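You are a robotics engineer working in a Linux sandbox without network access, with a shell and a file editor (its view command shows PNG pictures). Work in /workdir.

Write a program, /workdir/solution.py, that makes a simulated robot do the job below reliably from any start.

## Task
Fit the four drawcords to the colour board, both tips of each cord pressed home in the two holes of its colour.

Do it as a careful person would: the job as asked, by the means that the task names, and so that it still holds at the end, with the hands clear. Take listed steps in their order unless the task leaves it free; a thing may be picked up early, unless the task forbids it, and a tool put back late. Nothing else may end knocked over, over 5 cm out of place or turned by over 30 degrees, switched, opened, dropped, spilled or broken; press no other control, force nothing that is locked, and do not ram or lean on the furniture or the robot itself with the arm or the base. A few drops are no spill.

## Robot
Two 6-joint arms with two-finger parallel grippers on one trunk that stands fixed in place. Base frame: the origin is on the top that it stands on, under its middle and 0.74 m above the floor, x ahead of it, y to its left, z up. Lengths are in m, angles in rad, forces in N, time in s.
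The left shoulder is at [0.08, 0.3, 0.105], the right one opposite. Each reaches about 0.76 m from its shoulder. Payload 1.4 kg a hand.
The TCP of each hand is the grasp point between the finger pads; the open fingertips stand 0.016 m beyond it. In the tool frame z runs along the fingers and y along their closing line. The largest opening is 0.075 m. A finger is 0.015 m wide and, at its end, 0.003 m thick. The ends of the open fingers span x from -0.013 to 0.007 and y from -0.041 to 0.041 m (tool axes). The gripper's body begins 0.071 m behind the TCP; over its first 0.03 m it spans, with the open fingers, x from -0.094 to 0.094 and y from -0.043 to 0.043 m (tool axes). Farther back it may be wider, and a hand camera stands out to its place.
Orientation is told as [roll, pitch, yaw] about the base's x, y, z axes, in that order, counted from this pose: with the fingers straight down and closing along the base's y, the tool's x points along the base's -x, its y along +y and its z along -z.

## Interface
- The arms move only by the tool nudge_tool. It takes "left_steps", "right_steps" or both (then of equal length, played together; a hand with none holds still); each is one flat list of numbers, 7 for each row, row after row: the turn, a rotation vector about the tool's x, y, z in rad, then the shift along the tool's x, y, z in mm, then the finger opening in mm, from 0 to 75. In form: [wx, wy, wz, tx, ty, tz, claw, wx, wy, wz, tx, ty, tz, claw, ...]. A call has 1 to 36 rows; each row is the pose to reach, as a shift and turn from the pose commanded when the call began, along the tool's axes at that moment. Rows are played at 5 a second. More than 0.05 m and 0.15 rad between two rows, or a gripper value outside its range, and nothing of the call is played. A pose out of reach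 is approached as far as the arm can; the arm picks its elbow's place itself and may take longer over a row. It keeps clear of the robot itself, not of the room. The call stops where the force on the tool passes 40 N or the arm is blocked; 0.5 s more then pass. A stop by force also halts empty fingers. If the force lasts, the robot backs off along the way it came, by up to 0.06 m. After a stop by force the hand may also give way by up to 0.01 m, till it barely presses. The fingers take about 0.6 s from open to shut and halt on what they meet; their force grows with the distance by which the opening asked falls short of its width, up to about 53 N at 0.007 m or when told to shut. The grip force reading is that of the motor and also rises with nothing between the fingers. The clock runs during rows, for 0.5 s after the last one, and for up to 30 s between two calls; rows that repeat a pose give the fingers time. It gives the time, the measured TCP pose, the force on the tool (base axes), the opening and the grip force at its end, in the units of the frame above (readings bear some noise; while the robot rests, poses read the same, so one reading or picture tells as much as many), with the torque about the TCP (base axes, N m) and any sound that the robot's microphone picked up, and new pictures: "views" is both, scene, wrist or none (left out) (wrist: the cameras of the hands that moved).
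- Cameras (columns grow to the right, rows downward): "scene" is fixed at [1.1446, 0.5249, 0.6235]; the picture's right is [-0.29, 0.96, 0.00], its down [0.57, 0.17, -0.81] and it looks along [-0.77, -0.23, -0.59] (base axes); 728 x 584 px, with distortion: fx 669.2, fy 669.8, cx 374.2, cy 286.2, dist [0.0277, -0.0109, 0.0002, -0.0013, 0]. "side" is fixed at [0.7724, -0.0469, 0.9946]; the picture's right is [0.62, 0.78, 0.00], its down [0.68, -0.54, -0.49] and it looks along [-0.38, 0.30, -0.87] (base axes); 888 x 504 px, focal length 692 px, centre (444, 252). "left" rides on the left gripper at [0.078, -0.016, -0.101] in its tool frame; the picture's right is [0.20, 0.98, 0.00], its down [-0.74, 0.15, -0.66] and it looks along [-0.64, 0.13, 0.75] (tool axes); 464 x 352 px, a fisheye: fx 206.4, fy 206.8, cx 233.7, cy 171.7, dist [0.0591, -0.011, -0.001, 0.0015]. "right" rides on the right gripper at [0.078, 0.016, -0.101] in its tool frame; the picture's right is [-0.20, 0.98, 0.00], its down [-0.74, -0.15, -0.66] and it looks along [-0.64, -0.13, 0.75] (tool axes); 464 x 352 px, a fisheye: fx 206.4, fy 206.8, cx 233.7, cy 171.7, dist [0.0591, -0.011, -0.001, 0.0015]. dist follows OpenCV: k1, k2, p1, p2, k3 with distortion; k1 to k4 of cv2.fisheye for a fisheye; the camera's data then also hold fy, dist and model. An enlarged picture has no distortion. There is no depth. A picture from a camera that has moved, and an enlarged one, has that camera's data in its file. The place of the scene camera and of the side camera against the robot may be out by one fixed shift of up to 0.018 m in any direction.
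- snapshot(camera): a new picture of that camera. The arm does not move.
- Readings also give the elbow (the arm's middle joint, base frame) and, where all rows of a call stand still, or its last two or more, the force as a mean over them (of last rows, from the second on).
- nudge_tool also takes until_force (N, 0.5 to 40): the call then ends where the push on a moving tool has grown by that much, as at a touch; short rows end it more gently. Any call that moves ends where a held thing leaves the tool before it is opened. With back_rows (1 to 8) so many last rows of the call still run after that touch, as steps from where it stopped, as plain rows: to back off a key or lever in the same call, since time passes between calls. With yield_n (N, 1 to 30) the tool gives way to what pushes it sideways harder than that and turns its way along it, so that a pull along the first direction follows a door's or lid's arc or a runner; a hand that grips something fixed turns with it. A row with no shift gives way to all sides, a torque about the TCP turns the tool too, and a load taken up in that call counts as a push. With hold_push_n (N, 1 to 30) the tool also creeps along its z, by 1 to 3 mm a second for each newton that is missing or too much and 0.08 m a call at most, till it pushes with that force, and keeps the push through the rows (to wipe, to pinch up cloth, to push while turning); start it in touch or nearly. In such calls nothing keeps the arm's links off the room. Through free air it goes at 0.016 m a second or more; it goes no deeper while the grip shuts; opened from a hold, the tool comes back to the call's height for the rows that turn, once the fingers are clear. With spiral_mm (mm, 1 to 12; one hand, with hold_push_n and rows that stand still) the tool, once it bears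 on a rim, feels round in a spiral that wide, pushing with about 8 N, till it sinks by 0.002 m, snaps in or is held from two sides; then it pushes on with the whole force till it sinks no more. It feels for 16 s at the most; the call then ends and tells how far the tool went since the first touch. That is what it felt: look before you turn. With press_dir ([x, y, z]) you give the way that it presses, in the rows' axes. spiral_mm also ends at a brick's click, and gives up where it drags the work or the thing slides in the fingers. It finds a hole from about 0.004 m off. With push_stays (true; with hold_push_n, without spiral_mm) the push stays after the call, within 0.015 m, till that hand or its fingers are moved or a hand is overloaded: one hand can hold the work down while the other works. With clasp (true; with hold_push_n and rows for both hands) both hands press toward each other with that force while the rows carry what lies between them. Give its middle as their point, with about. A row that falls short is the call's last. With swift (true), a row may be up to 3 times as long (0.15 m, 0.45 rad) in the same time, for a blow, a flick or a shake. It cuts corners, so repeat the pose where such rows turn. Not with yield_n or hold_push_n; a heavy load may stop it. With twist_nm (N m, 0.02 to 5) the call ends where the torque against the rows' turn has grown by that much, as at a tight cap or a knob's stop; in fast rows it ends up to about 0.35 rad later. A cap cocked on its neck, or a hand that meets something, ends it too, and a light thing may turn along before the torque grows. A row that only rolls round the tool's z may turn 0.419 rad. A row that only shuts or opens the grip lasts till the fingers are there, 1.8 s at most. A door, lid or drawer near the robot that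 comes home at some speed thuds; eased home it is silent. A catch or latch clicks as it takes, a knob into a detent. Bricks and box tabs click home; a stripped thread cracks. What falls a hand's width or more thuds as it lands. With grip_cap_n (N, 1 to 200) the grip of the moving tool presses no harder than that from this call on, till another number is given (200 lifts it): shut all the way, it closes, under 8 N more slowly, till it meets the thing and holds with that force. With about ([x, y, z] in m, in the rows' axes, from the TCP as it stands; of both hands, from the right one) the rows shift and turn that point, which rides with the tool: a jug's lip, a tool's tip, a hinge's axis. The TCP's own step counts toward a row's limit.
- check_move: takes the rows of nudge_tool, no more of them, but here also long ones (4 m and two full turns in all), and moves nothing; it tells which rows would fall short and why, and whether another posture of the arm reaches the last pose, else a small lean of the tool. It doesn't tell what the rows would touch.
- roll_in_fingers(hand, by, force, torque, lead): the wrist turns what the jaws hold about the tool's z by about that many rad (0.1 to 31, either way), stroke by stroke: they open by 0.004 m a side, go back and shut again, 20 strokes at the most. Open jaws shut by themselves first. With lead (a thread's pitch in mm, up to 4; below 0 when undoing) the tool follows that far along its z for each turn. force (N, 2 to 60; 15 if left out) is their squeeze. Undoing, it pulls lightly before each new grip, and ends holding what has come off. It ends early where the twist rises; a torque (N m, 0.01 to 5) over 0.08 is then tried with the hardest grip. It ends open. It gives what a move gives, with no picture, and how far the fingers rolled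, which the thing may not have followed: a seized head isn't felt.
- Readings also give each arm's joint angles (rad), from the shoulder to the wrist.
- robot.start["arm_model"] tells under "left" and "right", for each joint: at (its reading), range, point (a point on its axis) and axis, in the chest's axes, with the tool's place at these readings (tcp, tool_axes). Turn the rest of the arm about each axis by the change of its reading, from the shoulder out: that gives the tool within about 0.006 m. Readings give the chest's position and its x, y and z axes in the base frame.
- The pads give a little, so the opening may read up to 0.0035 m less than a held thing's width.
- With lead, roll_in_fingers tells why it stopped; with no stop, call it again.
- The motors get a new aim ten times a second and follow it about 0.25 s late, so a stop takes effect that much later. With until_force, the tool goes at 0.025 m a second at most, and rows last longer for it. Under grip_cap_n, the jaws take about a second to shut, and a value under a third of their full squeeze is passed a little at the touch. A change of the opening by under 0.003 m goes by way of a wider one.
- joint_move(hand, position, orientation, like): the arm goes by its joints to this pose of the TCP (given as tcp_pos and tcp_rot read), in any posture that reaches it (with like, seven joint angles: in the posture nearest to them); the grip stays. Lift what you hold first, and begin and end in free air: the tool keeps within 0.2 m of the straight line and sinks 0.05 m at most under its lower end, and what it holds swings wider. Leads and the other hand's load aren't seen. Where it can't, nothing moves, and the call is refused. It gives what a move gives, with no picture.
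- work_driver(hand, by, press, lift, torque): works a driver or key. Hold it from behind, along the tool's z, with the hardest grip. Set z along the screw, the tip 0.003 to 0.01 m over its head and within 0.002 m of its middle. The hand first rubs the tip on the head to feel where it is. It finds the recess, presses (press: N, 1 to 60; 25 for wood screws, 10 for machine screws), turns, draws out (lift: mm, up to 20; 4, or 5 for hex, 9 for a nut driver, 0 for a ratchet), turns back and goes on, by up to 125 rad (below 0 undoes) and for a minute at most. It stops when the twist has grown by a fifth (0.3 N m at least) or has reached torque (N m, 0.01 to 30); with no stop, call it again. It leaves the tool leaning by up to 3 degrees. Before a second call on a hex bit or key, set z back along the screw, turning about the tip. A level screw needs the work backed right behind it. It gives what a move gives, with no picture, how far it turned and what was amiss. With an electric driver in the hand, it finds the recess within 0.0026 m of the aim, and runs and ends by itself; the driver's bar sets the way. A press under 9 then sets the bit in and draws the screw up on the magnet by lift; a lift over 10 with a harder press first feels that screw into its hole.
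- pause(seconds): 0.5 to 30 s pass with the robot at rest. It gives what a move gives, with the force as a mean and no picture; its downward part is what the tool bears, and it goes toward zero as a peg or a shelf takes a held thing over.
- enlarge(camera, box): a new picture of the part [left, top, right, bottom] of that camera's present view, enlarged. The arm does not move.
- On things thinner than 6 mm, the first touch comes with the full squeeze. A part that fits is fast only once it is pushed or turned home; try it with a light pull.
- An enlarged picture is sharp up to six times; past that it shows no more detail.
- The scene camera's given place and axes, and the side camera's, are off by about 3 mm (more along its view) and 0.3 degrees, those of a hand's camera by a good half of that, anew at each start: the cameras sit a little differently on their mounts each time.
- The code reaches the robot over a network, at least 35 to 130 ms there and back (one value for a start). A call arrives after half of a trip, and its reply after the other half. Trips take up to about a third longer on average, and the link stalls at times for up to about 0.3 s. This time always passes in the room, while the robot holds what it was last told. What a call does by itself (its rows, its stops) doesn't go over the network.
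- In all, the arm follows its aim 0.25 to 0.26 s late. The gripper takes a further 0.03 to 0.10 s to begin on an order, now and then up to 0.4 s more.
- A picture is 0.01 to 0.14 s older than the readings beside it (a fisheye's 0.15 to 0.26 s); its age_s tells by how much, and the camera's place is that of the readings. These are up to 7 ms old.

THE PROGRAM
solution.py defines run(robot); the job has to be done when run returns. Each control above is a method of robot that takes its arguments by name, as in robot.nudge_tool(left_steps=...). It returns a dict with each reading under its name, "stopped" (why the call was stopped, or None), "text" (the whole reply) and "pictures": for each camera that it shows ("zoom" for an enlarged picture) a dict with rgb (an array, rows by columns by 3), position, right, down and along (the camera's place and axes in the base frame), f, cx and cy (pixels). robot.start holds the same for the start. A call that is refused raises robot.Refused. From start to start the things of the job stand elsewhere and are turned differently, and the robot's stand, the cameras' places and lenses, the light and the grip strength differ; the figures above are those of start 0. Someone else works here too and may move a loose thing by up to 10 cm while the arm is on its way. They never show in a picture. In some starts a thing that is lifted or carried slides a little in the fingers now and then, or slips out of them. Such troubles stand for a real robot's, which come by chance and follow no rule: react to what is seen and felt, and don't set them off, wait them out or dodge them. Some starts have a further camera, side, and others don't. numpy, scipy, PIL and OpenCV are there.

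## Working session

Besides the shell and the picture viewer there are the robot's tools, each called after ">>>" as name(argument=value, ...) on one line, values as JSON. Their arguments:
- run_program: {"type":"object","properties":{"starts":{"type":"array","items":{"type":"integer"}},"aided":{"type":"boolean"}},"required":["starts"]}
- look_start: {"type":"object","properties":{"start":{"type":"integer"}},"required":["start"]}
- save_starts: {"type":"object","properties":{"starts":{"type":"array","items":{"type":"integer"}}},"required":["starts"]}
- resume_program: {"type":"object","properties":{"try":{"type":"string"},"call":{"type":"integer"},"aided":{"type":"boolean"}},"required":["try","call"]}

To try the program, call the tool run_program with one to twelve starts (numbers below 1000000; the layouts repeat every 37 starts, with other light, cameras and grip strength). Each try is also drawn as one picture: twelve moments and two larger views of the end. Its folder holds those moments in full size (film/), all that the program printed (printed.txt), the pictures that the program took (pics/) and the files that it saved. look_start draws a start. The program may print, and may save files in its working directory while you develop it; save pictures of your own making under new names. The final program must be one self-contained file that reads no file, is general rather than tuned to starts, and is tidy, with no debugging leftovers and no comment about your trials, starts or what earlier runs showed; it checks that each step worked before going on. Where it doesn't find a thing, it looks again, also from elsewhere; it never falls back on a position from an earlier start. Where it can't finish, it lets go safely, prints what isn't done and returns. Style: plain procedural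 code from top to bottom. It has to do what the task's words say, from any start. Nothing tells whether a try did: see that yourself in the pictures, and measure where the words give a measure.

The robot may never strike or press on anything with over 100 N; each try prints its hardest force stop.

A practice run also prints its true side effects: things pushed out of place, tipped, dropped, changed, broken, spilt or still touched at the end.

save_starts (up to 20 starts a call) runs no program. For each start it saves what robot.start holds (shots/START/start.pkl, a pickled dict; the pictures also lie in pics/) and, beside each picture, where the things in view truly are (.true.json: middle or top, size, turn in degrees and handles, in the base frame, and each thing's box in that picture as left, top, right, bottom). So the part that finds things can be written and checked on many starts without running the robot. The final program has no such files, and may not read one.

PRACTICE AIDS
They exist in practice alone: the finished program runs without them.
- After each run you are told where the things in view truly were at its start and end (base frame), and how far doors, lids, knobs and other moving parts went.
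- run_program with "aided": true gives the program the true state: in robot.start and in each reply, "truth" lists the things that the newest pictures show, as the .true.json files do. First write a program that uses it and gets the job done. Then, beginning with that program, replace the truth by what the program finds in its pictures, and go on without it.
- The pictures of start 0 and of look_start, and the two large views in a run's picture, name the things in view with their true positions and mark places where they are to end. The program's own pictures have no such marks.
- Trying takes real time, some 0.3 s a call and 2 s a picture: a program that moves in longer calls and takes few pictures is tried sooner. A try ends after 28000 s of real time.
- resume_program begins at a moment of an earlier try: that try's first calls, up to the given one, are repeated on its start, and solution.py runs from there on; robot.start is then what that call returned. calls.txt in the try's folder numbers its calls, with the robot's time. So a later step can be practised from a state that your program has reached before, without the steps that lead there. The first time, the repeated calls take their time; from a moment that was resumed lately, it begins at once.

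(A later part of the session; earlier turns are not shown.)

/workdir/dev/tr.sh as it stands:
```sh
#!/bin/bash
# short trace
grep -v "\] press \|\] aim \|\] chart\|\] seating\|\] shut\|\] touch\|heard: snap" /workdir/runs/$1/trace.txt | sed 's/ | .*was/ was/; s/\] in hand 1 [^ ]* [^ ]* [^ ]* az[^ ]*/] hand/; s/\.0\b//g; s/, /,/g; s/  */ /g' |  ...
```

```bash
cd /workdir; sed -n 1,420p src/p8_task.py
```

```text
# ---------------------------------------------------------------- looking for a cord

def free_holes(colour):
    return [k for k in (2 * colour, 2 * colour + 1) if k not in S.seated]


def lane(colour):
    """The free direction from a colour's inner hole in which its cord can lie until the second tip is taken."""
    hole, azimuths = HOLES[2 * colour + 1] * [1, 1, 0], np.arange(30, 81, 5) * DEG
    patch = np.stack(combinations(np.arange(.1, LANE + .01, .012), [-.02, 0, .02], [0]), 1)
    patch = hole + patch @ turn(UP, azimuths).transpose(0, 2, 1)
    cost = (azimuths - 68 * DEG) ** 2 + 10 * np.maximum(.02 - cell(S.open_table, patch).min(1), 0)
    cost += 10 * np.maximum(.025 - cKDTree(other_cords(colour)).query(patch)[0].min(1), 0)
    return azimuths[cost.argmin()]


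def places_round(place, reach, heights, step=.003):
    span = np.arange(-reach, reach + step / 2, step)
    return np.stack(combinations(place[0] + span, place[1] + span, np.arange(*heights, step)), 1)


def close_views(place, radius):
    """Enlarged views of a place from the fixed cameras and, if it is near, from the hand's."""
    views = list(S.fixed.values())
    if np.linalg.norm(camera_pose(S.q)[0] - place) < .33:
        views.append(hand_view())
    return [zoom for zoom in (enlarged(view, place, radius) for view in views) if zoom]


def viewpoint(place, azimuth, slope, nearest=.2):
    """Motor angles from which the hand's camera sees a place, as nearly as may be toward an azimuth at a slope from plumb."""
    turns, lean, distance, ahead, aside = combinations(np.arange(-105, 106, 15) * DEG, np.r_[-60:-15:10, 0:35:15] * DEG,
                                                       [nearest, nearest + .06], [-.5, -.2], [-.3, .1, .5])
    R = leaning(outward(place) + turns, lean)
    sight = apply(R, unit(np.c_[ahead, aside, np.ones(len(R))]))
    p = place - sight * distance[:, None] - R @ S.mount[0]
    q = motor_angles(p, R)
    rigid, soft = clearances(p, R, S.opening)
    astray = np.linalg.norm(sight - heading(azimuth) * np.sin(slope) + UP * np.cos(slope), axis=1)
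    cost = 10 * (spare(q) < .04) + 10 * (rigid < .02) + 100 * (.03 - soft) + 2 * distance + 2 * astray + .3 * abs(aside - .1)
    return within_range(q[np.argmin(cost + .12 * abs(q - S.q).sum(1))])


def stand_back(aside=0.):
    """Draw the arm up and back, out of the cameras' way."""
    out = outward(np.zeros(3))
    travel(reaching(turn(UP, out) @ [-.13, aside, .23], leaning(out + 3 * aside, 25 * DEG)))


def chart_cords(views):
    """Add to S.lying the places where these views show the cords that have no tip in the board."""
    places = table_grid()[S.open_table > -.01]
    places[:, 2] = surface(places) + CORD_RADIUS
    offsets = abs(places[:, None, :2] - HOLES[:, :2])
    printed = (np.linalg.norm(offsets, axis=2) < RING + .004) | (offsets < [.005, .045]).all(2) & (abs(places[:, 1:2]) < .045)
    for colour in range(4):
        for view in views if len(free_holes(colour)) == 2 else []:
            near = np.linalg.norm(places - view['position'], axis=1) < (.4 if view['camera'] == 'left' else 9)
            near = places[near & ~printed[:, 2 * colour:2 * colour + 2].any(1)]
            S.lying[colour] = np.r_[S.lying[colour], near[sample(colour_mask(view, colour), project(view, near), 0) > 0]]


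def overview(aside=0.):
    stand_back(aside)
    views = fixed_views() + [hand_view()]
    tiles = [enlarged(view, np.array([*xy, 0]), .16) for view in views[:-1] for xy in ((-.22, -.05), (0, -.06), (.22, -.05), (.07, .16))]
    S.lying = [np.zeros((0, 3))] * 4
    chart_cords([tile for tile in tiles if tile] + views[-1:])
    D_chart()  #D
    return views


def other_cords(colour):
    return np.concatenate([np.full((1, 3), 9.)] + [points for k, points in enumerate(S.lying) if k != colour])


def lies_on_board(colour):
    points = S.lying[colour]
    return len(np.unique(points[(abs(points[:, :2]) < BOARD_HALF - .006).all(1)], axis=0)) > 15


def trace_cords(views):
    """Set S.shapes to the places that these views, from different sides, show the cords on the board to fill."""
    places = np.stack(combinations(np.arange(-.22, .3, .004), np.arange(-.19, .28, .004), np.arange(.005, .21, .004)), 1)
    places = places[places[:, 2] > surface(places) + .003]
    colours = sorted({k // 2 for k in S.seated})
    hits, sights = np.zeros((len(places), len(colours))), np.zeros((len(places), len(colours), 3))
    for view in views if colours else []:
        u, sight = project(view, places), places - view['position']
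        ground = sample(view['pale'], u, 0)
        misses = np.stack([map_coordinates(cv2.distanceTransform(np.uint8(colour_mask(view, colour) == 0), cv2.DIST_L2, 3),
                                           u.T[::-1], order=0, cval=1e4) for colour in colours], 1)
        misses *= np.linalg.norm(sight, axis=1, keepdims=True) / view['f']
        hits += np.where(misses < .002, 1, -99 * (ground[:, None] & (misses > .003)))
        sights += (misses < .002)[..., None] * unit(sight)[:, None]
        possible = (hits >= 0).any(1)
        places, hits, sights = places[possible], hits[possible], sights[possible]
    filled = (hits >= max(2, .55 * len(views))) & (np.linalg.norm(sights, axis=2) < .96 * hits)
    for colour, points in zip(colours, (places[mask] for mask in filled.T)):
        groups = np.unique(np.floor(points / .008), axis=0, return_inverse=True)[1].ravel()
        if len(points) > 40:
            S.shapes[colour] = np.array([points[groups == i].mean(0) for i in range(groups.max() + 1)])


def look_round(place):
    """Trace the cords on the board from three sides. Gives the wide views, and enlarged ones of what is near a place."""
    wide, close = [], []
    for azimuth in (50, -20, -95):
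        travel(viewpoint(place, azimuth * DEG, 32 * DEG, .27))
        wide.append(hand_view())
        close.append(enlarged(wide[-1], place, .1))
        if len(wide) == 2:
            fixed = [enlarged(view, place + UP * .04, .15) for view in S.fixed.values()]
    wide, close = ([view for view in views + fixed if view] for views in (wide, close))
    trace_cords(wide)
    D_shapes(wide)  #D
    return wide, close


def examine(colour, place, azimuths):
    """The loose tips of a colour round a place, looked at toward one azimuth after another until their poses are sure.

    An azimuth of None leaves the arm where it is.
    """
    places = places_round(place, .069, (.006, max(place[2] + .02, .065)))
    places = places[(places[:, 2] > surface(places) + .002) & (places[:, 2] < np.maximum(surface(places) + .038, place[2] + .02))]
    views, tips = [], []
    for azimuth in azimuths:
        if azimuth is not None:
            travel(viewpoint(place, azimuth, 35 * DEG))
        views = [view for view in views if view['camera'] == 'left'] + close_views(place, .08)
        tips = find_tips(views, colour, places, resting if colour in S.shapes else lying_flat)
        D_tips('examine', views, tips)  #D
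        flat = [tip for tip in tips if colour not in S.shapes and tip.centre[2] < .009 and abs(tip.axis[2]) < .2]
        for tip in flat:
            tip.axis = tip.axis if seen_in_depth(tip) else unit(tip.axis * [1, 1, 0])
        sure = [tip for tip in tips if seen_in_depth(tip) or any(tip is other for other in flat)]
        if sure or (azimuth is not None and not tips):
            return sure
    return tips


def find_second_tip(colour):
    """The loose tip of a cord whose other tip is seated, or None."""
    wide, close = look_round(HOLES[2 * colour + 1] + [.03, .075, 0])
    places = S.shapes[colour]
    tips = [tip for tip in find_tips(close, colour, places, resting) if seen_in_depth(tip)]
    D_tips('second', close, tips)  #D
    for rough in [] if tips else find_tips(wide, colour, places, resting)[:2]:
        tips = tips or examine(colour, rough.centre, outward(rough.centre) + np.array([-70, 0, 70]) * DEG)
    tips = tips or locate(colour, overview())
    if tips:
        S.shapes[colour] = places[np.linalg.norm(places - tips[0].centre, axis=1) > .028]
    return tips[0] if tips else None


def locate(colour, views):
    """The loose tips of a cord: by these views, then with the arm out of the way on either side, then from all round."""
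    table = table_grid()[S.open_table > -.03]
    table[:, 2] = surface(table) + TIP_RADIUS
    axes = turn(UP, outward(np.zeros(3)))
    spots = [axes @ [*xy, 0] for xy in ((0, 0), (-.1, -.2), (.15, -.1), (.22, .1), (0, .2), (-.15, -.05))]
    for attempt in range(3 + len(spots)):
        if attempt > 2:
            travel(viewpoint(spots[attempt - 3], outward(spots[attempt - 3]), 20 * DEG))
            views = [hand_view()]
            chart_cords(views)
        elif attempt:
            views = overview(.13 * (-1) ** attempt)
        found = []
        for view in views:
            if view['camera'] != 'left':
                found += find_tips([view], colour, table, lying_flat)
            elif not found:
                found += find_tips([view], colour, table[np.linalg.norm(table - view['position'], axis=1) < .35], lying_flat)
        found.sort(key=lambda tip: tip.cost)
        D_tips('rough', [], found)  #D
        tips = []
        for _ in range(2):
            if found and len(tips) < 2:
                place = np.mean([tip.centre for tip in found if np.linalg.norm(tip.centre - found[0].centre) < .07], 0)
                found = [tip for tip in found if np.linalg.norm(tip.centre - place) > .06]
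                azimuths = [None] if tips else [None, *(outward(place) + np.array([0, 70, -70]) * DEG)]
                tips += examine(colour, place, azimuths)
        if tips:
            return tips[:2]
    return []


# ---------------------------------------------------------------- gripping

def stands(thing):
    return thing.axis[2] < -.5


def slant_of(axis):
    """The angle from the fingers to an axis in tool axes; positive where it runs off away from the camera."""
    return np.arctan2(-axis[..., 0], axis[..., 2])


def fingertip_gap(thing, p, R):
    """How far the fingertips, shut on a thing, are above the ground under it."""
    corners = [(p + R @ [x, side * thing.radius, .0155])[..., 2] for x in (-.005, .0055) for side in (-1, 1)]
    return np.min(corners, 0) - surface(thing.centre)


def grip_place(thing, R):
    """The TCP that puts the pads on the back of a tip's straight part, or on a cord, the fingertips just off the ground."""
    along = np.interp(abs(slant_of(thing.axis @ R)), np.array([34, 39, 55, 70]) * DEG, [-.006, -.0085, -.0085, -.003])
    p = thing.centre + (thing.radius == TIP_RADIUS) * along[..., None] * thing.axis - R @ PAD
    return p + UP * np.clip(.0005 - fingertip_gap(thing, p, R), 0, .012)[..., None]


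def grips(thing, slants):
    """Reachable, clear tool poses that take a tip or a piece of cord between the pads, each with a cost."""
    standing, limp = stands(thing), thing.radius == CORD_RADIUS
    most_skew = 22 if standing else 62 if limp and thing.colour not in S.shapes else 11
    opening, way = WIDE if standing or limp else OPEN, .06 if standing else .035
    turns, lean, tilt = combinations(np.arange(0, 360, 10) * DEG, np.arange(-50, 51, 5) * DEG, np.arange(-30, 31, 10) * DEG)
    R = turn(UP, np.arctan2(thing.axis[1], thing.axis[0]) + turns) @ turn([1, 0, 0], tilt) @ turn([0, 1, 0], -lean) @ np.diag([-1., 1, -1])
    slant, skew = slant_of(thing.axis @ R), np.arcsin(np.minimum(abs(R[:, :, 1] @ thing.axis), 1))
    p = grip_place(thing, R)
    back = unit(UP * (not standing) - R[:, :, 2] * (standing or limp))
    room = np.minimum(spare(motor_angles(p, R)), spare(motor_angles(p + way * back, R)))
    cost = (3 if standing else .5 if limp else 6) * skew ** 2 + (.5 if standing else 3) * tilt ** 2 + np.maximum(.2 - room, 0)
    keep = (slant > slants[0]) & (slant < slants[1]) & (skew < most_skew * DEG) & (room > .01)
    p, R, back, slant, cost = p[keep], R[keep], back[keep], slant[keep], cost[keep]
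    if not keep.any():
        return []
    for distance in np.linspace(0, way, 4):
        rigid, soft = clearances(p + distance * back, R, opening)
        cost += np.where(rigid > .0015, 20 * np.maximum(.005 - rigid, 0) + 15 * np.maximum(.01 - soft, 0), np.inf)
    ends = p[:, None] + np.stack(combinations([-.005, .007], [-opening / 2 - .003, opening / 2 + .003], [.016]), 1) @ R.transpose(0, 2, 1)
    edge = (abs(ends[..., :2]) - BOARD_HALF).max(2) + np.maximum(ends[..., 2] - BOARD_TOP, 0)
    cost += 50 * np.maximum(.008 - edge.min(1), 0) * (surface(thing.centre) == 0)
    own = S.lying[thing.colour]
    aside = np.linalg.norm(np.cross(own - thing.centre, thing.axis), axis=1) > 2 * thing.radius + .008
    for clutter, across in ((own[aside | limp], [-1, 1]), (other_cords(thing.colour), np.linspace(-1, 1, 7))):
        jaws = np.stack(combinations([-.002, .006], np.multiply(across, opening / 2 + .002), [.014]), 1)
        gap = cKDTree(clutter).query(p[:, None] + jaws @ R.transpose(0, 2, 1))[0].min(1)
        cost += 100 * np.maximum(.005 - gap, 0)
    for place, axes in S.failed:
        cost += .3 * (np.linalg.norm(p - place, axis=1) < .015) * (np.linalg.norm(rotvec(R @ axes.T), axis=1) < .25)
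    return [SimpleNamespace(thing=thing, p=p[i], R=R[i], back=back[i], way=way, opening=opening, slant=slant[i], cost=cost[i])
            for i in np.nonzero(np.isfinite(cost))[0]]


def seating_grip(tips):
    """The best grip from which one of these tips can go straight into a hole, or None."""
    options = [grip for tip in tips for grip in grips(tip, (14 * DEG, 43 * DEG))]
    for grip in options:
        grip.cost += 4 * (grip.slant - 32 * DEG) ** 2
    return min((grip for grip in options if grip.cost < 1.5), key=lambda grip: grip.cost, default=None)


def upright_grip(tip, hole):
    """The best grip on a tip on the board that needs little turning to press it into a hole, or None."""
    axis = np.array([-np.sin(32 * DEG), 0, np.cos(32 * DEG)])
    pose = seating_pose(SimpleNamespace(centre=PAD + .006 * axis, axis=axis), hole)
    options = [grip for grip in grips(tip, (10 * DEG, 46 * DEG)) if pose and grip.R[:, 1] @ pose.R[:, 1] > np.cos(55 * DEG)]
    for grip in options:
        grip.cost += 3 * (grip.slant - 30 * DEG) ** 2 + .3 * np.linalg.norm(rotvec(grip.R @ pose.R.T))
    return min(options, key=lambda grip: grip.cost, default=None)


def look_again(thing):
    """The thing as it is seen with the hand over it, placed for the hand's error there; None if it has gone."""
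    if thing.radius == CORD_RADIUS and thing.colour in S.shapes:
        tip = look_again(thing.tip)
        return tip and neck(tip)
    if thing.radius == CORD_RADIUS:
        view = hand_view()
        near = places_round(thing.centre, .012, (thing.centre[2], thing.centre[2] + .0005), .001)
        near = near[sample(view['label'], project(view, near), 0) == thing.colour + 1]
        return SimpleNamespace(**dict(vars(thing), centre=near.mean(0) - S.error)) if len(near) > 25 else None
    stay = near_to(thing.centre, thing.axis, *((.002, .07) if stands(thing) else ()))
    views = close_views(thing.centre, .03)
    tip = views and fit_tip(views, thing.colour, thing.centre, thing.axis, lambda c, a: stay(c, a) + resting(c, a) * (not stands(thing)))
    D_tips('again', views, [tip] if views else [])  #D
    if not views or tip.bare.max() > .35 or tip.proof.max() < (.1 if stands(thing) else .28):
        return None
    if np.linalg.norm(tip.centre - thing.centre) > .012 or tip.axis @ thing.axis < .96:
        return None
    tip.centre = tip.centre + tip.shifts[-1] * (views[-1]['camera'] == 'left') - S.error
    return tip


def neck(tip):
    """The piece of cord just behind a tip."""
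    return SimpleNamespace(colour=tip.colour, radius=CORD_RADIUS, centre=tip.centre - .026 * tip.axis, axis=tip.axis, tip=tip)


def take(grip):
    """Go to a grip, look once more, and close the fingers. Gives what is held, in tool axes, or None."""
    D_say('take', grip.thing.radius, 'slant', round(grip.slant / DEG), 'cost', round(grip.cost, 2), np.round(grip.R[:, 2], 2), mm(grip.p))  #D
    R, S.opening = grip.R, grip.opening
    arrived = travel(motor_angles(grip.p + grip.way * grip.back, R))
    thing = arrived and look_again(grip.thing)
    if not thing:
        return None
    p = grip_place(thing, R)
    low = fingertip_gap(thing, p, R) < .002
    # Beside the board the fingers come down wide of its edge and close in at the end.
    beside = (p - np.clip(p, [*-BOARD_HALF, -9], [*BOARD_HALF, 9])) * (surface(thing.centre) == 0)
    wide = unit(beside) * .006 * (np.linalg.norm(beside) < .028 and grip.opening == WIDE)
    if np.linalg.norm(creep(p + wide + .02 * grip.back, R)) > .0025:
        creep(p + wide + .015 * grip.back, R)
    if wide.any():
        straight(p + wide, R, .25, 0)
    straight(p - UP * .004 * low, R, .25)
    D_state('down', p)  #D
    if (hand()[0] - p) @ grip.back > .005:
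        straight(p + grip.way * grip.back, R, rest=0)
        return None
    if thing.radius == CORD_RADIUS:
        set_fingers(.0065)
    width = set_fingers(0 if thing.radius == TIP_RADIUS else PINCH)
    D_state('shut', p)  #D
    if abs(width - (.011 if thing.radius == TIP_RADIUS else .003)) > .0024:
        D_shot('missed', p, .08)  #D
        let_go(grip.back)
        return None
    tcp, R = hand()
    if low:
        tcp[2] = p[2]
    return SimpleNamespace(colour=thing.colour, centre=(thing.centre - tcp) @ R * [1, 0, 1],
                           axis=unit(thing.axis @ R * [1, 0, 1]), width=width)


def still_held(held):
    return abs(S.reply['left_opening'] - held.width) < .002


def ease():
    play([S.q + S.lag.mean(0)], .5)


def let_go(back=None):
    """Ease off, open the fingers a little and draw them away, backward unless told otherwise."""
    ease()
    set_fingers(OPEN)
    p, R = hand()
    straight(p + .07 * (-R[:, 2] if back is None else back), R, rest=0)


def lift(height):
    p, R = hand()
    straight(p * [1, 1, 0] + UP * height, R, .7, 0)


# ---------------------------------------------------------------- laying a cord where its tips can be gripped

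def cord_pieces(tip):
    """Short pieces of the cord that lies by this tip, flat on the table."""
    points = S.lying[tip.colour]
    distance = np.linalg.norm(points - tip.centre, axis=1)
    points = points[(distance > .05) & (distance < .2) & (abs(points[:, :2]) > BOARD_HALF + .02).any(1)]
    pieces = []
    for point in points:
        near = points[np.linalg.norm(points - point, axis=1) < .012]
        if len(near) < 7 or any(np.linalg.norm(piece.centre - point) < .012 for piece in pieces):
            continue
        spread, axes = np.linalg.eigh(np.cov(near.T))
        if spread[2] > 4 * spread[1] and np.linalg.norm(near.mean(0) - point) < .003:
            pieces.append(SimpleNamespace(colour=tip.colour, centre=near.mean(0), axis=axes[:, 2], radius=CORD_RADIUS))
    return pieces


def lay_out(grip, tips):
    """A turn and a shift that bring a gripped cord onto free table with a tip easy to grip, and their cost; or None."""
    tip = grip.thing if grip.thing.radius == TIP_RADIUS else tips[0]
    span = np.arange(-.27, .28, .015)
    x, y, azimuth = combinations(span, span[span > 0], np.arange(-90, 91, 15) * DEG)
    goal = np.c_[x, y, x * 0 + TIP_RADIUS]
    cost = azimuth ** 2 * .3 + np.hypot(x, y)
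    azimuth = azimuth + outward(goal)
    R = turn(UP, azimuth - np.arctan2(tip.axis[1], tip.axis[0]))
    shift = goal - R @ (tip.centre * [1, 1, 0] + UP * (TIP_RADIUS + surface(grip.thing.centre)))
    later = spare(motor_angles(goal + UP * .004, leaning(azimuth, 50 * DEG + 0 * azimuth)))
    cost += 3 * np.maximum(.25 - later, 0) + (later < .05)
    room = [spare(motor_angles(R @ grip.p + shift + UP * height, R @ grip.R)) for height in (0, .1)]
    cost += np.maximum(.2 - np.min(room, 0), 0)
    patch = np.stack(combinations(np.arange(-.15, .041, .019), np.arange(-.025, .026, .0125), [0]), 1)
    patch = goal[:, None] + patch @ turn(UP, azimuth).transpose(0, 2, 1)
    others = np.array([other.centre for other in tips]) @ R.transpose(0, 2, 1) + shift[:, None]
    patch = np.concatenate([patch, others, (R @ grip.p + shift)[:, None]], 1)
    keep = (np.min(room, 0) > .02) & (cell(S.open_table, patch).min(1) > .03)
    off_board = (abs(patch[..., :2]) - BOARD_HALF).max(2).min(1)
    keep &= off_board > .025
    if not keep.any():
        return None
    cost = (cost + 10 * np.maximum(.05 - off_board, 0))[keep]
    cost += 30 * np.maximum(.035 - cKDTree(other_cords(tip.colour)).query(patch[keep])[0].min(1), 0)
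    for height in (0, .06, .12):
        cost += 15 * np.maximum(.02 - clearances((R @ grip.p + shift)[keep] + UP * height, R[keep] @ grip.R, OPEN)[1], 0)
    i = cost.argmin()
    return SimpleNamespace(grip=grip, R=R[keep][i], shift=shift[keep][i], cost=cost[i] + grip.cost)


def lay_down(plan, held, tips):
    """Carry a gripped cord, let its hanging tips land and draw the rest out flat from there."""
    grip = plan.grip
    p, R = plan.R @ grip.p + plan.shift, plan.R @ grip.R
    hanging = [tip.centre - grip.p for tip in tips if tip is not grip.thing]
    away = plan.R @ (np.mean(hanging or [np.zeros(3)], 0) + .04 * tips[0].axis) * [1, 1, 0]
    reach = .21 if grip.thing.radius == TIP_RADIUS else .165
    lift(.22)
    travel(reaching(p + away + UP * .22, R), .22, pace=.7)
    if still_held(held):
        t = np.linspace(0, np.pi / 2, 9)[:, None]
        go(reaching(p + away * (1 - np.sin(t)) + UP * (.003 + reach * (1 - t / t[-1])), R), .5)
    let_go()
    D_shot('laid', p, .16)  #D
    return p, R


def put_down(held):
    """Lay a cord that hangs from a held tip on free table, or let go if there is none."""
    R, axis = leaning(0., 45 * DEG), np.array([1., 0, 0])
    tips = [SimpleNamespace(colour=held.colour, radius=TIP_RADIUS, centre=axis + UP * TIP_RADIUS + R[:, 1] * apart, axis=axis)
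```

```bash
cd /workdir; sed -n 421,820p src/p8_task.py
```

```text
            for apart in (0, .045)]
    plan = still_held(held) and lay_out(SimpleNamespace(thing=tips[0], p=grip_place(tips[0], R) + UP * .003, R=R, cost=0), tips)
    if plan:
        S.failed.append(lay_down(plan, held, tips))
    else:
        let_go()


def shift_cord(tips):
    """Move a whole cord, by a tip or else by the cord near its middle. Tells whether a way to do so was found."""
    options = []
    for thing in tips + cord_pieces(tips[0]):
        nearest = min(np.linalg.norm(thing.centre - tip.centre) for tip in tips)
        for slants in ((30 * DEG, 150 * DEG), (-150 * DEG, -30 * DEG)):
            found = grips(thing, slants)
            for grip in found:
                rising = clearances(grip.p + UP * np.array([[.06], [.1], [.14]]), np.tile(grip.R, (3, 1, 1)), OPEN)[1]
                grip.cost += 15 * np.maximum(.015 - rising, 0).sum()
                grip.cost += .5 * (1 + grip.R[2, 2]) + (thing.radius == CORD_RADIUS) * (.7 - 4 * min(nearest, .13))
            options += sorted(found, key=lambda grip: grip.cost)[:1]
    options.sort(key=lambda grip: grip.cost)
    plans = [plan for plan in (lay_out(grip, tips) for grip in options[:10]) if plan]
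    if not plans:
        return False
    plan = min(plans, key=lambda plan: plan.cost)
    D_say('shift to', mm(plan.R @ plan.grip.p + plan.shift), round(rotvec(plan.R)[2] / DEG), 'cost', round(plan.cost, 2))  #D
    held = take(plan.grip)
    S.failed.append((plan.grip.p, plan.grip.R))
    if held:
        lay_down(plan, held, tips)
    return True


# ---------------------------------------------------------------- fitting a tip

def pin_of(held):
    return held.centre + PIN_END * held.axis


def pin_place(held):
    p, R = hand()
    return p + S.error + R @ pin_of(held)


def hand_for(held, place, R):
    """The TCP that puts a held tip's pin at a place."""
    return place - S.error - R @ pin_of(held)


def bring_pin(held, place, R, rest=2):
    return straight(hand_for(held, place, R), R, .4, rest)


def seating_pose(held, hole, before=None):
    """The tool's axes for pressing a held tip into a hole, or None. Stays near the given axes if any."""
    slant = slant_of(held.axis)
    azimuths, slack = combinations(np.arange(-180, 180, 5) * DEG, np.array([0, 1.5, 3, 5]) * DEG)
    R = leaning(azimuths, np.sign(slant) * slack - slant)
    p = HOLES[hole] - UP * (PIN_END - SHOULDER) - R @ pin_of(held)
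    room = np.minimum(spare(motor_angles(p, R)), spare(motor_angles(p + UP * .06, R)) + .03)
    rigid, soft = clearances(p, R, OPEN, hole // 2)
    cost = 100 * np.maximum(.004 - rigid, 0) + 10 * np.maximum(.015 - soft, 0) + 2 * slack + 20 * slack ** 2 + np.maximum(.25 - room, 0)
    cost += .3 * R[:, 0, 1] ** 2
    if before is not None:
        turned = np.linalg.norm(rotvec(R @ before.T), axis=1)
        cost += .2 * turned
    cost[(room < .03) | (rigid < -.003) | (R[:, 0, 2] < 0)] = np.inf
    i = cost.argmin()
    return SimpleNamespace(R=R[i], cost=cost[i]) if cost[i] < 100 else None


def beside_hole(hole, R):
    return HOLES[hole] * [1, .7, 1] - R[:, 2] * [.02, .02, 0]


def over_hole(held, hole, R):
    """The TCP that holds a tip over the board beside a hole."""
    return hand_for(held, beside_hole(hole, R) + UP * .018, R)


def draw_in(held, hole, R):
    """Let a held cord's other tip down at the far end of its lane, and lay the cord from there to its inner hole."""
    landing = HOLES[hole] * [1, 1, 0] + (LANE + .005) * heading(lane(held.colour))
    azimuth = outward(landing) - 10 * DEG
    start = landing + .05 * heading(azimuth) + UP * HANGING
    lift(HANGING)
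    travel(reaching(start, leaning(azimuth, 50 * DEG)), HANGING, pace=.7)
    if still_held(held):
        lift(HANGING - .04)
        end = over_hole(held, hole, R) + UP * .01
        glide(bow(hand()[0], (.25 * landing + .75 * end) * [1, 1.3, 0] + UP * .16, end), motor_angles(end, R))
    return still_held(held)


def push(held, place, R, force):
    """Send the pin to a depth of its own length under a place, and push on by a force. Gives how far down it is."""
    home = motor_angles(hand_for(held, place - UP * (PIN_END - SHOULDER), R), R)
    p, axes, _, _ = chain(home + errors().offset)
    per_newton = -jacobian(home + errors().offset, p + axes @ pin_of(held))[2] / STIFFNESS
    play([home + S.trail + force * per_newton], .15)
    return BOARD_TOP - pin_place(held)[2]


def aim(held, place, R, heights):
    """Bring the pin down over a place, correcting on the way until it is there."""
    for height in heights:
        creep(hand_for(held, place + UP * height, R), R)
        if height < .005 and np.linalg.norm((pin_place(held) - place)[:2]) < .0008:
            break
    S.trail = np.clip(S.command - S.q, -1.5 * LAG, 1.5 * LAG)


def look_in_hand(held):
    """Measure how the tip sits in the fingers, given how far out its pin stands."""
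    p, R = hand()
    views = close_views(p + R @ held.centre, .03)
    p, R = hand()
    p = p + S.error
    stay, pin = near_to(p + R @ held.centre, R @ held.axis, .003, .1), pin_place(held)

    def between_pads(centres, axes):
        misses = (centres - p) @ R[:, 1] / .0012, axes @ R[:, 1] / .03, (centres[:, 2] + PIN_END * axes[:, 2] - pin[2]) / .0015
        return stay(centres, axes) + .03 * sum(miss ** 2 for miss in misses)

    tip = fit_tip(views, held.colour, p + R @ held.centre, R @ held.axis, between_pads)
    D_tips('in hand', views, [tip], (held, p, R))  #D
    if tip.proof.max() > .15:
        held.centre, held.axis = (tip.centre - p) @ R, tip.axis @ R


def feel_board(held, place, R):
    """Touch the board with the pin, which tells how far out the pin stands."""
    aim(held, place, R, (.01,))
    for _ in range(2):
        depth = push(held, place, R, 5)
        D_say('touch', mm(depth), S.reply['left_force'])  #D
        held.centre = held.centre + (UP * (depth - GIVE)) @ R
        if depth < .007:
            break
    bring_pin(held, place + UP * .006, R)


def press_home(held, hole, R, offsets):
    """Try the pin at these offsets from where the hole is seen; once it sinks in, press till it snaps."""
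    S.snapped = False
    for k, offset in enumerate(offsets):
        place = HOLES[hole] + offset
        if k == 0:
            bring_pin(held, place + UP * .008, R)
            hand_view()
        aim(held, place, R, (.006, .004, .003, .003, .003))
        D_pin('aim', held, hole)  #D
        for force in (5, 12, 18, 25):
            depth = push(held, place, R, force)
            D_pin(f'press {force}', held, hole)  #D
            if S.snapped or depth < GIVE + .0015:
                break
        if S.snapped or not still_held(held) or depth > GIVE + .0015:
            break
        bring_pin(held, place + UP * .005, R, rest=0)
    return S.snapped


def seat(held, hole, R):
    """Seat a tip that is held near its hole; looks and feels anew after a miss."""
    ring = heading(np.arange(6) * 60 * DEG)
    for offsets in ([0], [0, *ring * .0022], [0, *ring * .004]):
        straight(over_hole(held, hole, R), R, .4, 0)
        if not still_held(held):
            return False
        feel_board(held, beside_hole(hole, R), R)
        look_in_hand(held)
        pose = still_held(held) and seating_pose(held, hole, R)
        if not pose:
            return False
        R = pose.R
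        D_say('seating', hole, np.round(R[:, 2], 2), round(pose.cost, 2))  #D
        if press_home(held, hole, R, offsets):
            S.seated.add(hole)
            return True
        ease()
        bring_pin(held, pin_place(held) * [1, 1, 0] + UP * (BOARD_TOP + .012), R)
    return False


def fit_first(held):
    """Seat the tip by which a cord is held in its inner hole, with the other left lying in its lane."""
    hole = 2 * held.colour + 1
    pose = seating_pose(held, hole)
    if not (pose and draw_in(held, hole, pose.R) and seat(held, hole, pose.R)):
        put_down(held)
        return False
    let_go()
    S.lying[held.colour] = np.zeros((0, 3))
    guess_shape(held.colour)
    return True


def swing_to(held, p, R):
    """Take a tip whose cord is fast at the other end to a pose, by way of the air over that end if it has far to go or turn."""
    fast = HOLES[free_holes(held.colour)[0] ^ 1]
    start, goal = hand()[0], reaching(p, R)
    if np.linalg.norm(p - start) < .13 and abs(goal - S.q)[5] < 1.2 and min(p[1], start[1]) > BOARD_HALF[1]:
        glide(bow(start, (start + p) / 2 + UP * .06, p), goal)
        return
    if abs(goal - S.q)[5] < .9 and abs(start[0] - fast[0]) < .035 and 0 < start[1] - fast[1] < .1 and p[1] < 0:
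        raised = np.r_[start[:2], p[2]]
        glide(np.r_[np.linspace(start, raised, 4)[1:], bow(raised, (raised + p) / 2 - [.09, 0, 0], p)], goal)
        return
    top = fast + [0, .01, .16]
    above = motor_angles(top, leaning(outward(top) + 25 * DEG, 45 * DEG))
    glide(bow(start, np.r_[start[:2], top[2] - .015], top), np.r_[above[:5], (2 * S.q[5] + goal[5]) / 3])
    glide(np.linspace(top, top, 5), np.r_[above[:5], (S.q[5] + 3 * goal[5]) / 4])
    glide(bow(top, np.r_[p[:2], top[2] - .03], p), goal)


def resting_pose(colour, centre, axis):
    """The tool's pose that lays a tip, held so, at the end of its lane, with a cost; or None."""
    direction, slant = lane(colour), slant_of(axis)
    azimuths = np.arange(-20, 101, 10) * DEG
    R = laying(azimuths, slant)
    p = HOLES[2 * colour + 1] * [1, 1, 0] + LANE * heading(direction) + UP * (TIP_RADIUS + .002) - R @ centre
    room = np.minimum(spare(motor_angles(p, R)), spare(motor_angles(p + UP * .04, R)))
    rigid, soft = clearances(p + UP * .002, R, OPEN, colour)
    cost = .4 * (azimuths + .2) ** 2 + 3 * np.maximum(.15 - room, 0) + 100 * np.maximum(.003 - rigid, 0) + 5 * np.maximum(.015 - soft, 0)
    cost[(room < 0) | (rigid < -.005)] = np.inf
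    i = cost.argmin()
    return SimpleNamespace(p=p[i], R=R[i], cost=cost[i]) if np.isfinite(cost[i]) else None


def lay_in_lane(held):
    """Lay a cord's second tip flat at the end of its lane, and let go."""
    pose = still_held(held) and resting_pose(held.colour, held.centre, held.axis)
    if pose:
        swing_to(held, pose.p + UP * .015, pose.R)
        straight(pose.p, pose.R, .3)
    let_go()
    guess_shape(held.colour)
    return bool(pose)


def moving_grip(tip):
    """The best grip by which a cord's second tip can be laid in its lane, or None."""
    options = []
    for thing in (tip, neck(tip)):
        for slants in ((40 * DEG, 130 * DEG), (-125 * DEG, -55 * DEG)):
            options += sorted(grips(thing, slants), key=lambda grip: grip.cost)[:15]
    for grip in options:
        pose = resting_pose(tip.colour, (grip.thing.centre - grip.p) @ grip.R, grip.thing.axis @ grip.R)
        grip.cost += .3 * (grip.thing is not tip) + (pose.cost if pose else np.inf)
    return min((grip for grip in options if grip.cost < 3), key=lambda grip: grip.cost, default=None)


def fit_second(held, hole):
    """Seat a cord's second tip; if that fails, it is laid back in its lane."""
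    pose = seating_pose(held, hole)
    if pose:
        swing_to(held, over_hole(held, hole, pose.R), pose.R)
    if not (pose and seat(held, hole, pose.R)):
        lay_in_lane(held)
        return False
    let_go()
    guess_shape(held.colour)
    return True


def pull_out(hole):
    """Draw a cord's only seated tip out of the board again. Gives what is held, or None."""
    colour, centre = hole // 2, HOLES[hole] + UP * SHOULDER
    S.seated.remove(hole)
    S.shapes[colour] = S.shapes[colour][np.linalg.norm(S.shapes[colour] - centre, axis=1) > .028]
    grip = upright_grip(SimpleNamespace(colour=colour, radius=TIP_RADIUS, centre=centre, axis=-UP), hole)
    held = grip and take(grip)
    S.popped = False
    if held:
        p, R = hand()
        straight(p + UP * .04, R, .25)
        if still_held(held):
            S.popped = False
            del S.shapes[colour]
            return held
        let_go()
    S.seated.add(hole)
    return None


# ---------------------------------------------------------------- the job

def start_cord(colour, shift):
    """Seat a loose cord's first tip, or else bring that nearer: clear the board of another cord, or shift this one.

    Tells whether it got on; None if there is no way to.
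    """
    views = overview()
    for other in range(4):
        tips = locate(other, views) if other != colour and lies_on_board(other) and S.cleared.count(other) < 3 else []
        if tips and shift_cord(tips):
            S.cleared.append(other)
            return True
    tips = locate(colour, views)
    if not tips:
        return None
    grip = seating_grip(tips)
    if (shift or not grip) and shift_cord(tips):
        return True
    if not grip:
        return None
    held = take(grip)
    S.failed.append((grip.p, grip.R))
    return bool(held) and fit_first(held)


def finish_cord(colour, hole, shift):
    """Seat a cord's second tip, or else lay it where it is easier to grip.

    Tells whether it got on; None if there is no way to.
    """
    tip = find_second_tip(colour)
    grip = tip and seating_grip([tip])
    other = tip and (shift or not grip or grip.cost > .8) and moving_grip(tip)
    if other and grip and not shift and other.cost > grip.cost + .3:
        other = None
    if not (other or grip):
        return None
    held = take(other or grip)
    S.failed.append(((other or grip).p, (other or grip).R))
    return bool(held) and (lay_in_lane(held) if other else fit_second(held, hole))


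def fit_cord(colour):
    """Work on one cord until both its tips are in, or until no way is left.

    If the second tip cannot be had, the first is drawn out and the cord laid out anew.
    """
    misses = 0
    for _ in range(14):
        holes = free_holes(colour)
        if not holes:
            return
        if len(holes) == 2:
            got_on = start_cord(colour, misses > 1)
            if got_on is None:
                return
        else:
            got_on = finish_cord(colour, holes[0], misses > 1) if misses < 4 else None
            if got_on is None:
                held = pull_out(holes[0] ^ 1)
                got_on = bool(held) and fit_first(held)
        misses = 0 if got_on else misses + 1
        if S.popped:
            return


def is_home(hole, views):
    """Whether the views show a tip that hides a hole and stands no higher than it does when it has snapped in."""
    colour, home = hole // 2, HOLES[hole] + UP * SHOULDER
    stay = near_to(home, -UP, .003, .05)
    tip = fit_tip(views, colour, home, -UP, lambda centres, axes: stay(centres, axes) + 200 * np.maximum(home[2] - .0005 - centres[:, 2], 0))
    mouth = HOLES[hole] + np.concatenate([heading(np.arange(8) * np.pi / 4) * radius for radius in (.001, .003)])
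    hidden = max((sample(view['label'], project(view, mouth), 0) == colour + 1).mean() for view in views)
    D_tips(f'check {hole} {hidden:.2f}', views, [tip])  #D
    return hidden > .85 and tip.bare.max() < .2 and (abs(tip.centre - home) < [.0035, .0035, .0025]).all()


def check_board():
    """Look at every tip that was heard to snap in; one that is seen not to be home counts as loose again."""
    S.popped = False
    views = look_round(UP * .03)[1]
    for hole in sorted(S.seated):
        S.seated.remove(hole)
        if is_home(hole, views):
            S.seated.add(hole)
    S.shapes = {colour: shape for colour, shape in S.shapes.items() if len(free_holes(colour)) < 2}


def run(robot):
    begin(robot)
    if not find_board() or not survey():
        print('Not done: the colour board was not found, no cord is fitted.')
        return
    turns = [0] * 4
    while True:
        # The hand leans toward the board's green end when it presses, so the far colours go first.
        waiting = [colour for colour in (3, 2, 1, 0) if free_holes(colour) and turns[colour] < 4]
        if not waiting:
            break
        colour = min(waiting, key=lambda colour: turns[colour] // 2)
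        fit_cord(colour)
        check_board()
        turns[colour] += bool(free_holes(colour)) + .25
    stand_back()
    if len(S.seated) == len(HOLES):
        print('Done: all four cords are fitted.')
    for colour, name in enumerate(COLOURS):
        if free_holes(colour):
            print(f'Not done: {len(free_holes(colour))} of the {name} cord\'s tips are not in the board.')
```

```bash
cd /workdir; dev/tr.sh 023_start6 150 | head -90; ls shots | tr '\n' ' '
```

```text
[24 37s] survey 9 [1.5 2. 0.6 2.4 2. 2.6 2.9 2.4 2.5] [0.2,-4.3,-11.5,-40.6,11.9,-9.8,26.1,7,3.1,1.5,0.9,1.2,-0,0.7,-1.5,-3.9,-0.5,-0.3,-3.7]
[26 37s] ===== orange
[38 41s] rough 4 o[-70,-116,6] az-101 tilt90 p[0.66] b0.04 e[-2,0,0]/90 | o[-110,-108,7] az-105 tilt84 p[0.71] b0.02 e[0,0,1]/92 
[40 41s] examine 2 o[-69,-117,6] az-101 tilt90 p[0.71 0.8 ] b0.05 e[-1,-1,0]/90 | o[-110,-108,6] az-100 tilt90 p[0.71 0.79] b0.05 e[0,-1,0]/92 
[40 41s] shift to [87.1,179.7,16.4] 107 cost 0.58
[40 41s] take 0.006 slant 85 cost 0 [-0.02 -0.09 -1. ] [-68.6,-114,16.4]
[46 54s] again 1 o[-69,-117,6] az-101 tilt91 p[0.67 0. 0.81] b0.04 e[-1,-2,0]/90 
[48 58s] down [0.8,-0.6,-1.3] F [0.9,0.1,4.8] open 0.0246
[69 84s] rough 4 o[80,185,6] az31 tilt91 p[0.8] b0.02 e[-3,1,-3]/107 | o[67,103,6] az-3 tilt90 p[0.71] b0.02 e[-3,1,-2]/102 
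[71 84s] examine 1 o[82,183,8] az13 tilt99 p[0.72 0.8 ] b0.06 e[-1,-1,-1]/107 
[73 84s] examine 2 o[69,101,8] az-11 tilt95 p[0.68 0.79] b0.08 e[-1,-1,0]/102 | o[82,181,10] az38 tilt77 p[ 0.73 -0.12] b0.34 e[-1,-3,1]/107 
[73 84s] shift to [100.4,149.9,17.5] 12 cost 0.39
[73 84s] take 0.006 slant 80 cost 0.08 [ 0.25 -0.05 -0.97] [64.5,102.1,17.5]
[78 99s] again 1 o[69,102,8] az-13 tilt98 p[0.69 0.07 0.84] b0.07 e[-2,0,0]/102 
[80 103s] down [0.6,0.5,-1] F [0.1,-1.1,3.9] open 0.0236
[100 123s] rough 4 o[70,238,7] az53 tilt92 p[0.77] b0.01 e[-2,0,-2]/107 | o[101,155,6] az21 tilt92 p[0.76] b0.01 e[-2,0,-3]/103 
[102 123s] examine 1 o[71,236,8] az43 tilt100 p[0.82 0.8 ] b0.01 e[-1,-2,-1]/107 
[104 123s] examine 2 o[102,154,7] az15 tilt96 p[0.76 0.81] b0.02 e[-2,-1,-2]/103 | o[71,236,8] az43 tilt99 p[0.81 0.8 ] b0.01 e[-1,-2,-1]/107 
[104 123s] shift to [99.5,149.8,16.9] -14 cost 0.33
[104 123s] take 0.006 slant 76 cost 0.04 [ 0.33 0.09 -0.94] [96.7,152.3,16.9]
[109 140s] again 1 o[102,154,8] az13 tilt98 p[0.75 0.31 0.86] b0.02 e[-2,-1,-1]/103 
[111 144s] down [0.1,-0,-2.2] F [-0.1,0.2,4.5] open 0.024
[131 164s] rough 4 o[104,156,6] az24 tilt90 p[0.76] b0.01 e[-2,0,-2]/103 | o[63,246,7] az57 tilt93 p[0.76] b0.01 e[-3,-1,-2]/106 
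[133 164s] examine 1 o[104,154,8] az14 tilt96 p[0.75 0.81] b0.03 e[-1,-2,0]/103 
[135 164s] examine 1 o[64,245,8] az49 tilt99 p[0.82 0.79] b0.01 e[-2,-2,-1]/106 
[135 164s] shift to [-28.7,183,16] -12 cost 0.49
[135 164s] take 0.002 slant -90 cost 0.18 [ 0. 0. -1.] [-33.2,158.2,16]
[139 182s] down [0.4,-0.4,-1.6] F [-0.3,0.1,5.1] open 0.0321
[160 206s] rough 4 o[82,242,7] az48 tilt92 p[0.75] b0.01 e[-4,-1,-2]/107 | o[100,168,6] az23 tilt90 p[0.74] b0.01 e[-2,0,-2]/103 
[162 206s] examine 1 o[85,241,8] az36 tilt100 p[0.83 0.8 ] b0.02 e[-2,-2,-1]/107 
[164 206s] examine 2 o[101,167,7] az16 tilt96 p[0.78 0.81] b0.02 e[-1,-1,-1]/103 | o[84,241,9] az36 tilt100 p[0.84 0.8 ] b0.01 e[-2,-2,0]/107 
[164 206s] shift to [87.1,164.8,17] -13 cost 0.63
[164 206s] take 0.006 slant 91 cost 0.09 [ 0.08 0.02 -1. ] [98,165.8,17]
[169 223s] again 1 o[100,167,7] az14 tilt97 p[0.78 0.69 0.84] b0.02 e[-2,-1,-1]/103 
[171 227s] down [-0.7,-1,-0.1] F [-0.3,-1,0.8] open 0.0237
[191 248s] rough 4 o[90,167,6] az22 tilt87 p[0.79] b0.01 e[-2,0,-3]/104 | o[74,244,6] az43 tilt91 p[0.74] b0.02 e[-3,-1,-3]/107 
[193 248s] examine 2 o[91,165,8] az10 tilt96 p[0.74 0.81] b0.04 e[-1,-1,-1]/104 | o[75,242,8] az32 tilt101 p[0.83 0.79] b0.02 e[-1,-2,-1]/107 
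[193 248s] shift to [99.5,149.8,17] -8 cost 0.36
[193 248s] take 0.006 slant 76 cost 0.06 [ 0.34 0.06 -0.94] [85.5,164.3,17]
[198 262s] again 1 o[91,166,7] az8 tilt98 p[0.74 0.2 0.85] b0.04 e[-2,-1,-2]/104 
[200 266s] down [0.8,0.1,-0.2] F [-0.1,-0.3,0.4] open 0.024
[220 286s] rough 4 o[69,243,6] az53 tilt92 p[0.78] b0.01 e[-3,0,-3]/106 | o[103,156,6] az24 tilt88 p[0.76] b0.01 e[-3,0,-2]/103 
[222 286s] examine 1 o[70,242,8] az45 tilt100 p[0.82 0.8 ] b0.01 e[-1,-2,-1]/106 
[224 286s] examine 2 o[104,154,7] az14 tilt96 p[0.75 0.8 ] b0.03 e[-2,-2,-1]/103 | o[67,237,8] az76 tilt68 p[ 0.64 -0.16] b0.29 e[-5,-6,-1]/106 
[224 286s] shift to [93.8,149.7,16.4] -12 cost 0.38
[224 286s] take 0.006 slant 61 cost 0.09 [ 0.56 0.14 -0.82] [92.9,151.7,16.4]
[229 301s] again 1 o[103,154,7] az12 tilt99 p[0.76 0. 0.81] b0.02 e[-2,-2,-1]/103 
[231 305s] down [0.1,1.7,-1] F [-0.5,-2.2,5.2] open 0.0236
[251 326s] rough 4 o[101,157,6] az22 tilt90 p[0.76] b0.01 e[-2,0,-2]/103 | o[101,156,6] az13 tilt90 p[0.62] b0.01 e[-2,-1,-2]/103 
[253 326s] examine 1 o[101,155,7] az14 tilt96 p[0.76 0.8 ] b0.03 e[-1,-2,-1]/103 
[255 326s] examine 1 o[60,250,8] az51 tilt98 p[0.8 0.77] b0.01 e[-1,-2,-1]/107 
[255 326s] shift to [89.5,149.5,14.7] -12 cost 0.47
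[255 326s] take 0.006 slant 46 cost 0.18 [ 0.74 0.19 -0.64] [86.2,151.1,14.7]
[260 343s] again 1 o[101,155,7] az12 tilt100 p[ 0.77 -0.01 0.83] b0.02 e[-1,-1,-1]/103 
[262 347s] down [-0.1,1.1,-0.6] F [-2.1,-2.4,6.4] open 0.0239
[282 366s] rough 4 o[63,252,7] az53 tilt93 p[0.78] b0.00 e[-3,0,-2]/107 | o[101,157,7] az21 tilt87 p[0.75] b0.00 e[-3,-1,-1]/103 
[284 366s] examine 1 o[64,251,8] az47 tilt100 p[0.81 0.78] b0.01 e[-1,-1,-1]/107 
[286 366s] examine 1 o[102,155,8] az11 tilt96 p[0.74 0.8 ] b0.03 e[-2,-2,0]/103 
[286 366s] shift to [101.3,150,17.2] -9 cost 0.57
[286 366s] take 0.006 slant 86 cost 0.23 [ 0.17 0. -0.98] [98.5,154.8,17.2]
[291 380s] again 1 o[102,155,8] az8 tilt99 p[0.76 0.47 0.84] b0.03 e[-2,-2,0]/103 
[293 383s] down [-0,0.2,0.6] F [0.1,-0.5,2.1] open 0.0237
[313 403s] rough 4 o[105,156,6] az12 tilt89 p[0.76] b0.01 e[-2,0,-2]/102 | o[104,155,6] az5 tilt89 p[0.63] b0.01 e[-3,-1,-2]/102 
[315 403s] examine 1 o[105,154,7] az4 tilt96 p[0.73 0.8 ] b0.04 e[-2,-2,-1]/102 
[317 403s] examine 1 o[69,262,8] az45 tilt100 p[0.79 0.77] b0.01 e[-2,-2,-1]/107 
[317 403s] shift to [-28.9,163.2,16] -4 cost 0.59
[317 403s] take 0.002 slant -90 cost 0.18 [ 0. 0. -1.] [-30,173.4,16]
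[321 418s] down [-0,0.5,-1.8] F [-0.1,-0.3,4.7] open 0.0319
[342 441s] rough 4 o[101,154,6] az24 tilt89 p[0.77] b0.01 e[-3,0,-2]/103 | o[80,230,7] az47 tilt92 p[0.77] b0.01 e[-3,-1,-2]/107 
[344 441s] examine 2 o[102,152,7] az14 tilt96 p[0.75 0.81] b0.03 e[-2,-1,-1]/103 | o[81,229,8] az35 tilt101 p[0.81 0.8 ] b0.01 e[-2,-2,-1]/107 
[344 441s] shift to [-21.6,190.7,16] -12 cost 0.51
[344 441s] take 0.002 slant -90 cost 0.2 [ 0. 0. -1.] [-30.8,164.7,16]
[348 457s] down [-0.8,1,-1.8] F [0.4,-1.1,4.8] open 0.0323
[369 481s] rough 4 o[104,234,6] az33 tilt92 p[0.79] b0.01 e[-4,0,-4]/107 | o[96,157,6] az14 tilt89 p[0.77] b0.01 e[-2,-1,-3]/104 
[371 481s] examine 1 o[105,232,8] az23 tilt100 p[0.81 0.8 ] b0.02 e[-2,-2,-2]/107 
[373 481s] examine 2 o[96,156,7] az6 tilt96 p[0.73 0.81] b0.04 e[-1,-2,-2]/104 | o[105,232,8] az22 tilt100 p[0.81 0.79] b0.02 e[-2,-2,-2]/107 
[373 481s] shift to [34.7,153.5,16.6] -21 cost 0.69
[373 481s] take 0.002 slant 100 cost 0.19 [ 0.05 0.17 -0.98] [-23.3,202.1,16.6]
[377 499s] down [-0.4,-0.4,-1.2] F [-0.4,-1.9,5.6] open 0.0321
[398 524s] rough 4 o[168,145,6] az12 tilt89 p[0.74] b0.02 e[-2,1,-4]/107 | o[168,144,6] az-3 tilt91 p[0.61] b0.03 e[-2,0,-4]/107 
[400 524s] examine 2 o[169,143,8] az1 tilt97 p[0.73 0.8 ] b0.05 e[-1,-1,-2]/107 | o[132,79,7] az-16 tilt93 p[0.67 0.81] b0.08 e[-1,-1,-2]/104 
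[400 524s] shift to [101.3,149.9,17.3] 18 cost 0.36
[400 524s] take 0.006 slant 83 cost 0.01 [ 0.17 -0.05 -0.98] [127.9,79.6,17.3]
[405 536s] again 1 o[131,79,8] az-19 tilt96 p[0.64 0.35 0.84] b0.04 e[-2,-1,-1]/104 
[407 540s] down [1.1,1.3,0.1] F [0.5,0,0.8] open 0.0236
[427 560s] rough 4 o[119,224,6] az31 tilt92 p[0.77] b0.01 e[-3,0,-4]/107 | o[107,151,6] az14 tilt90 p[0.76] b0.01 e[-3,0,-3]/104 
[429 560s] examine 1 o[120,223,8] az19 tilt101 p[0.79 0.8 ] b0.03 e[-2,-1,-2]/107 
[431 560s] examine 2 o[107,149,7] az3 tilt96 p[0.72 0.81] b0.05 e[-2,-2,-2]/104 | o[121,223,8] az20 tilt99 p[0.8 0.78] b0.03 e[-1,-1,-2]/107 
[431 560s] shift to [98.7,150.4,16.9] -1 cost 0.54
[431 560s] take 0.006 slant 71 cost 0.24 [ 0.42 -0.05 -0.91] [101.2,149.7,16.9]
0 1 10 11 12 14 15 16 17 18 19 2 20 21 22 23 24 25 26 27 28 29 3 30 31 32 33 34 35 36 41 5 50 6 7 8 9 
```

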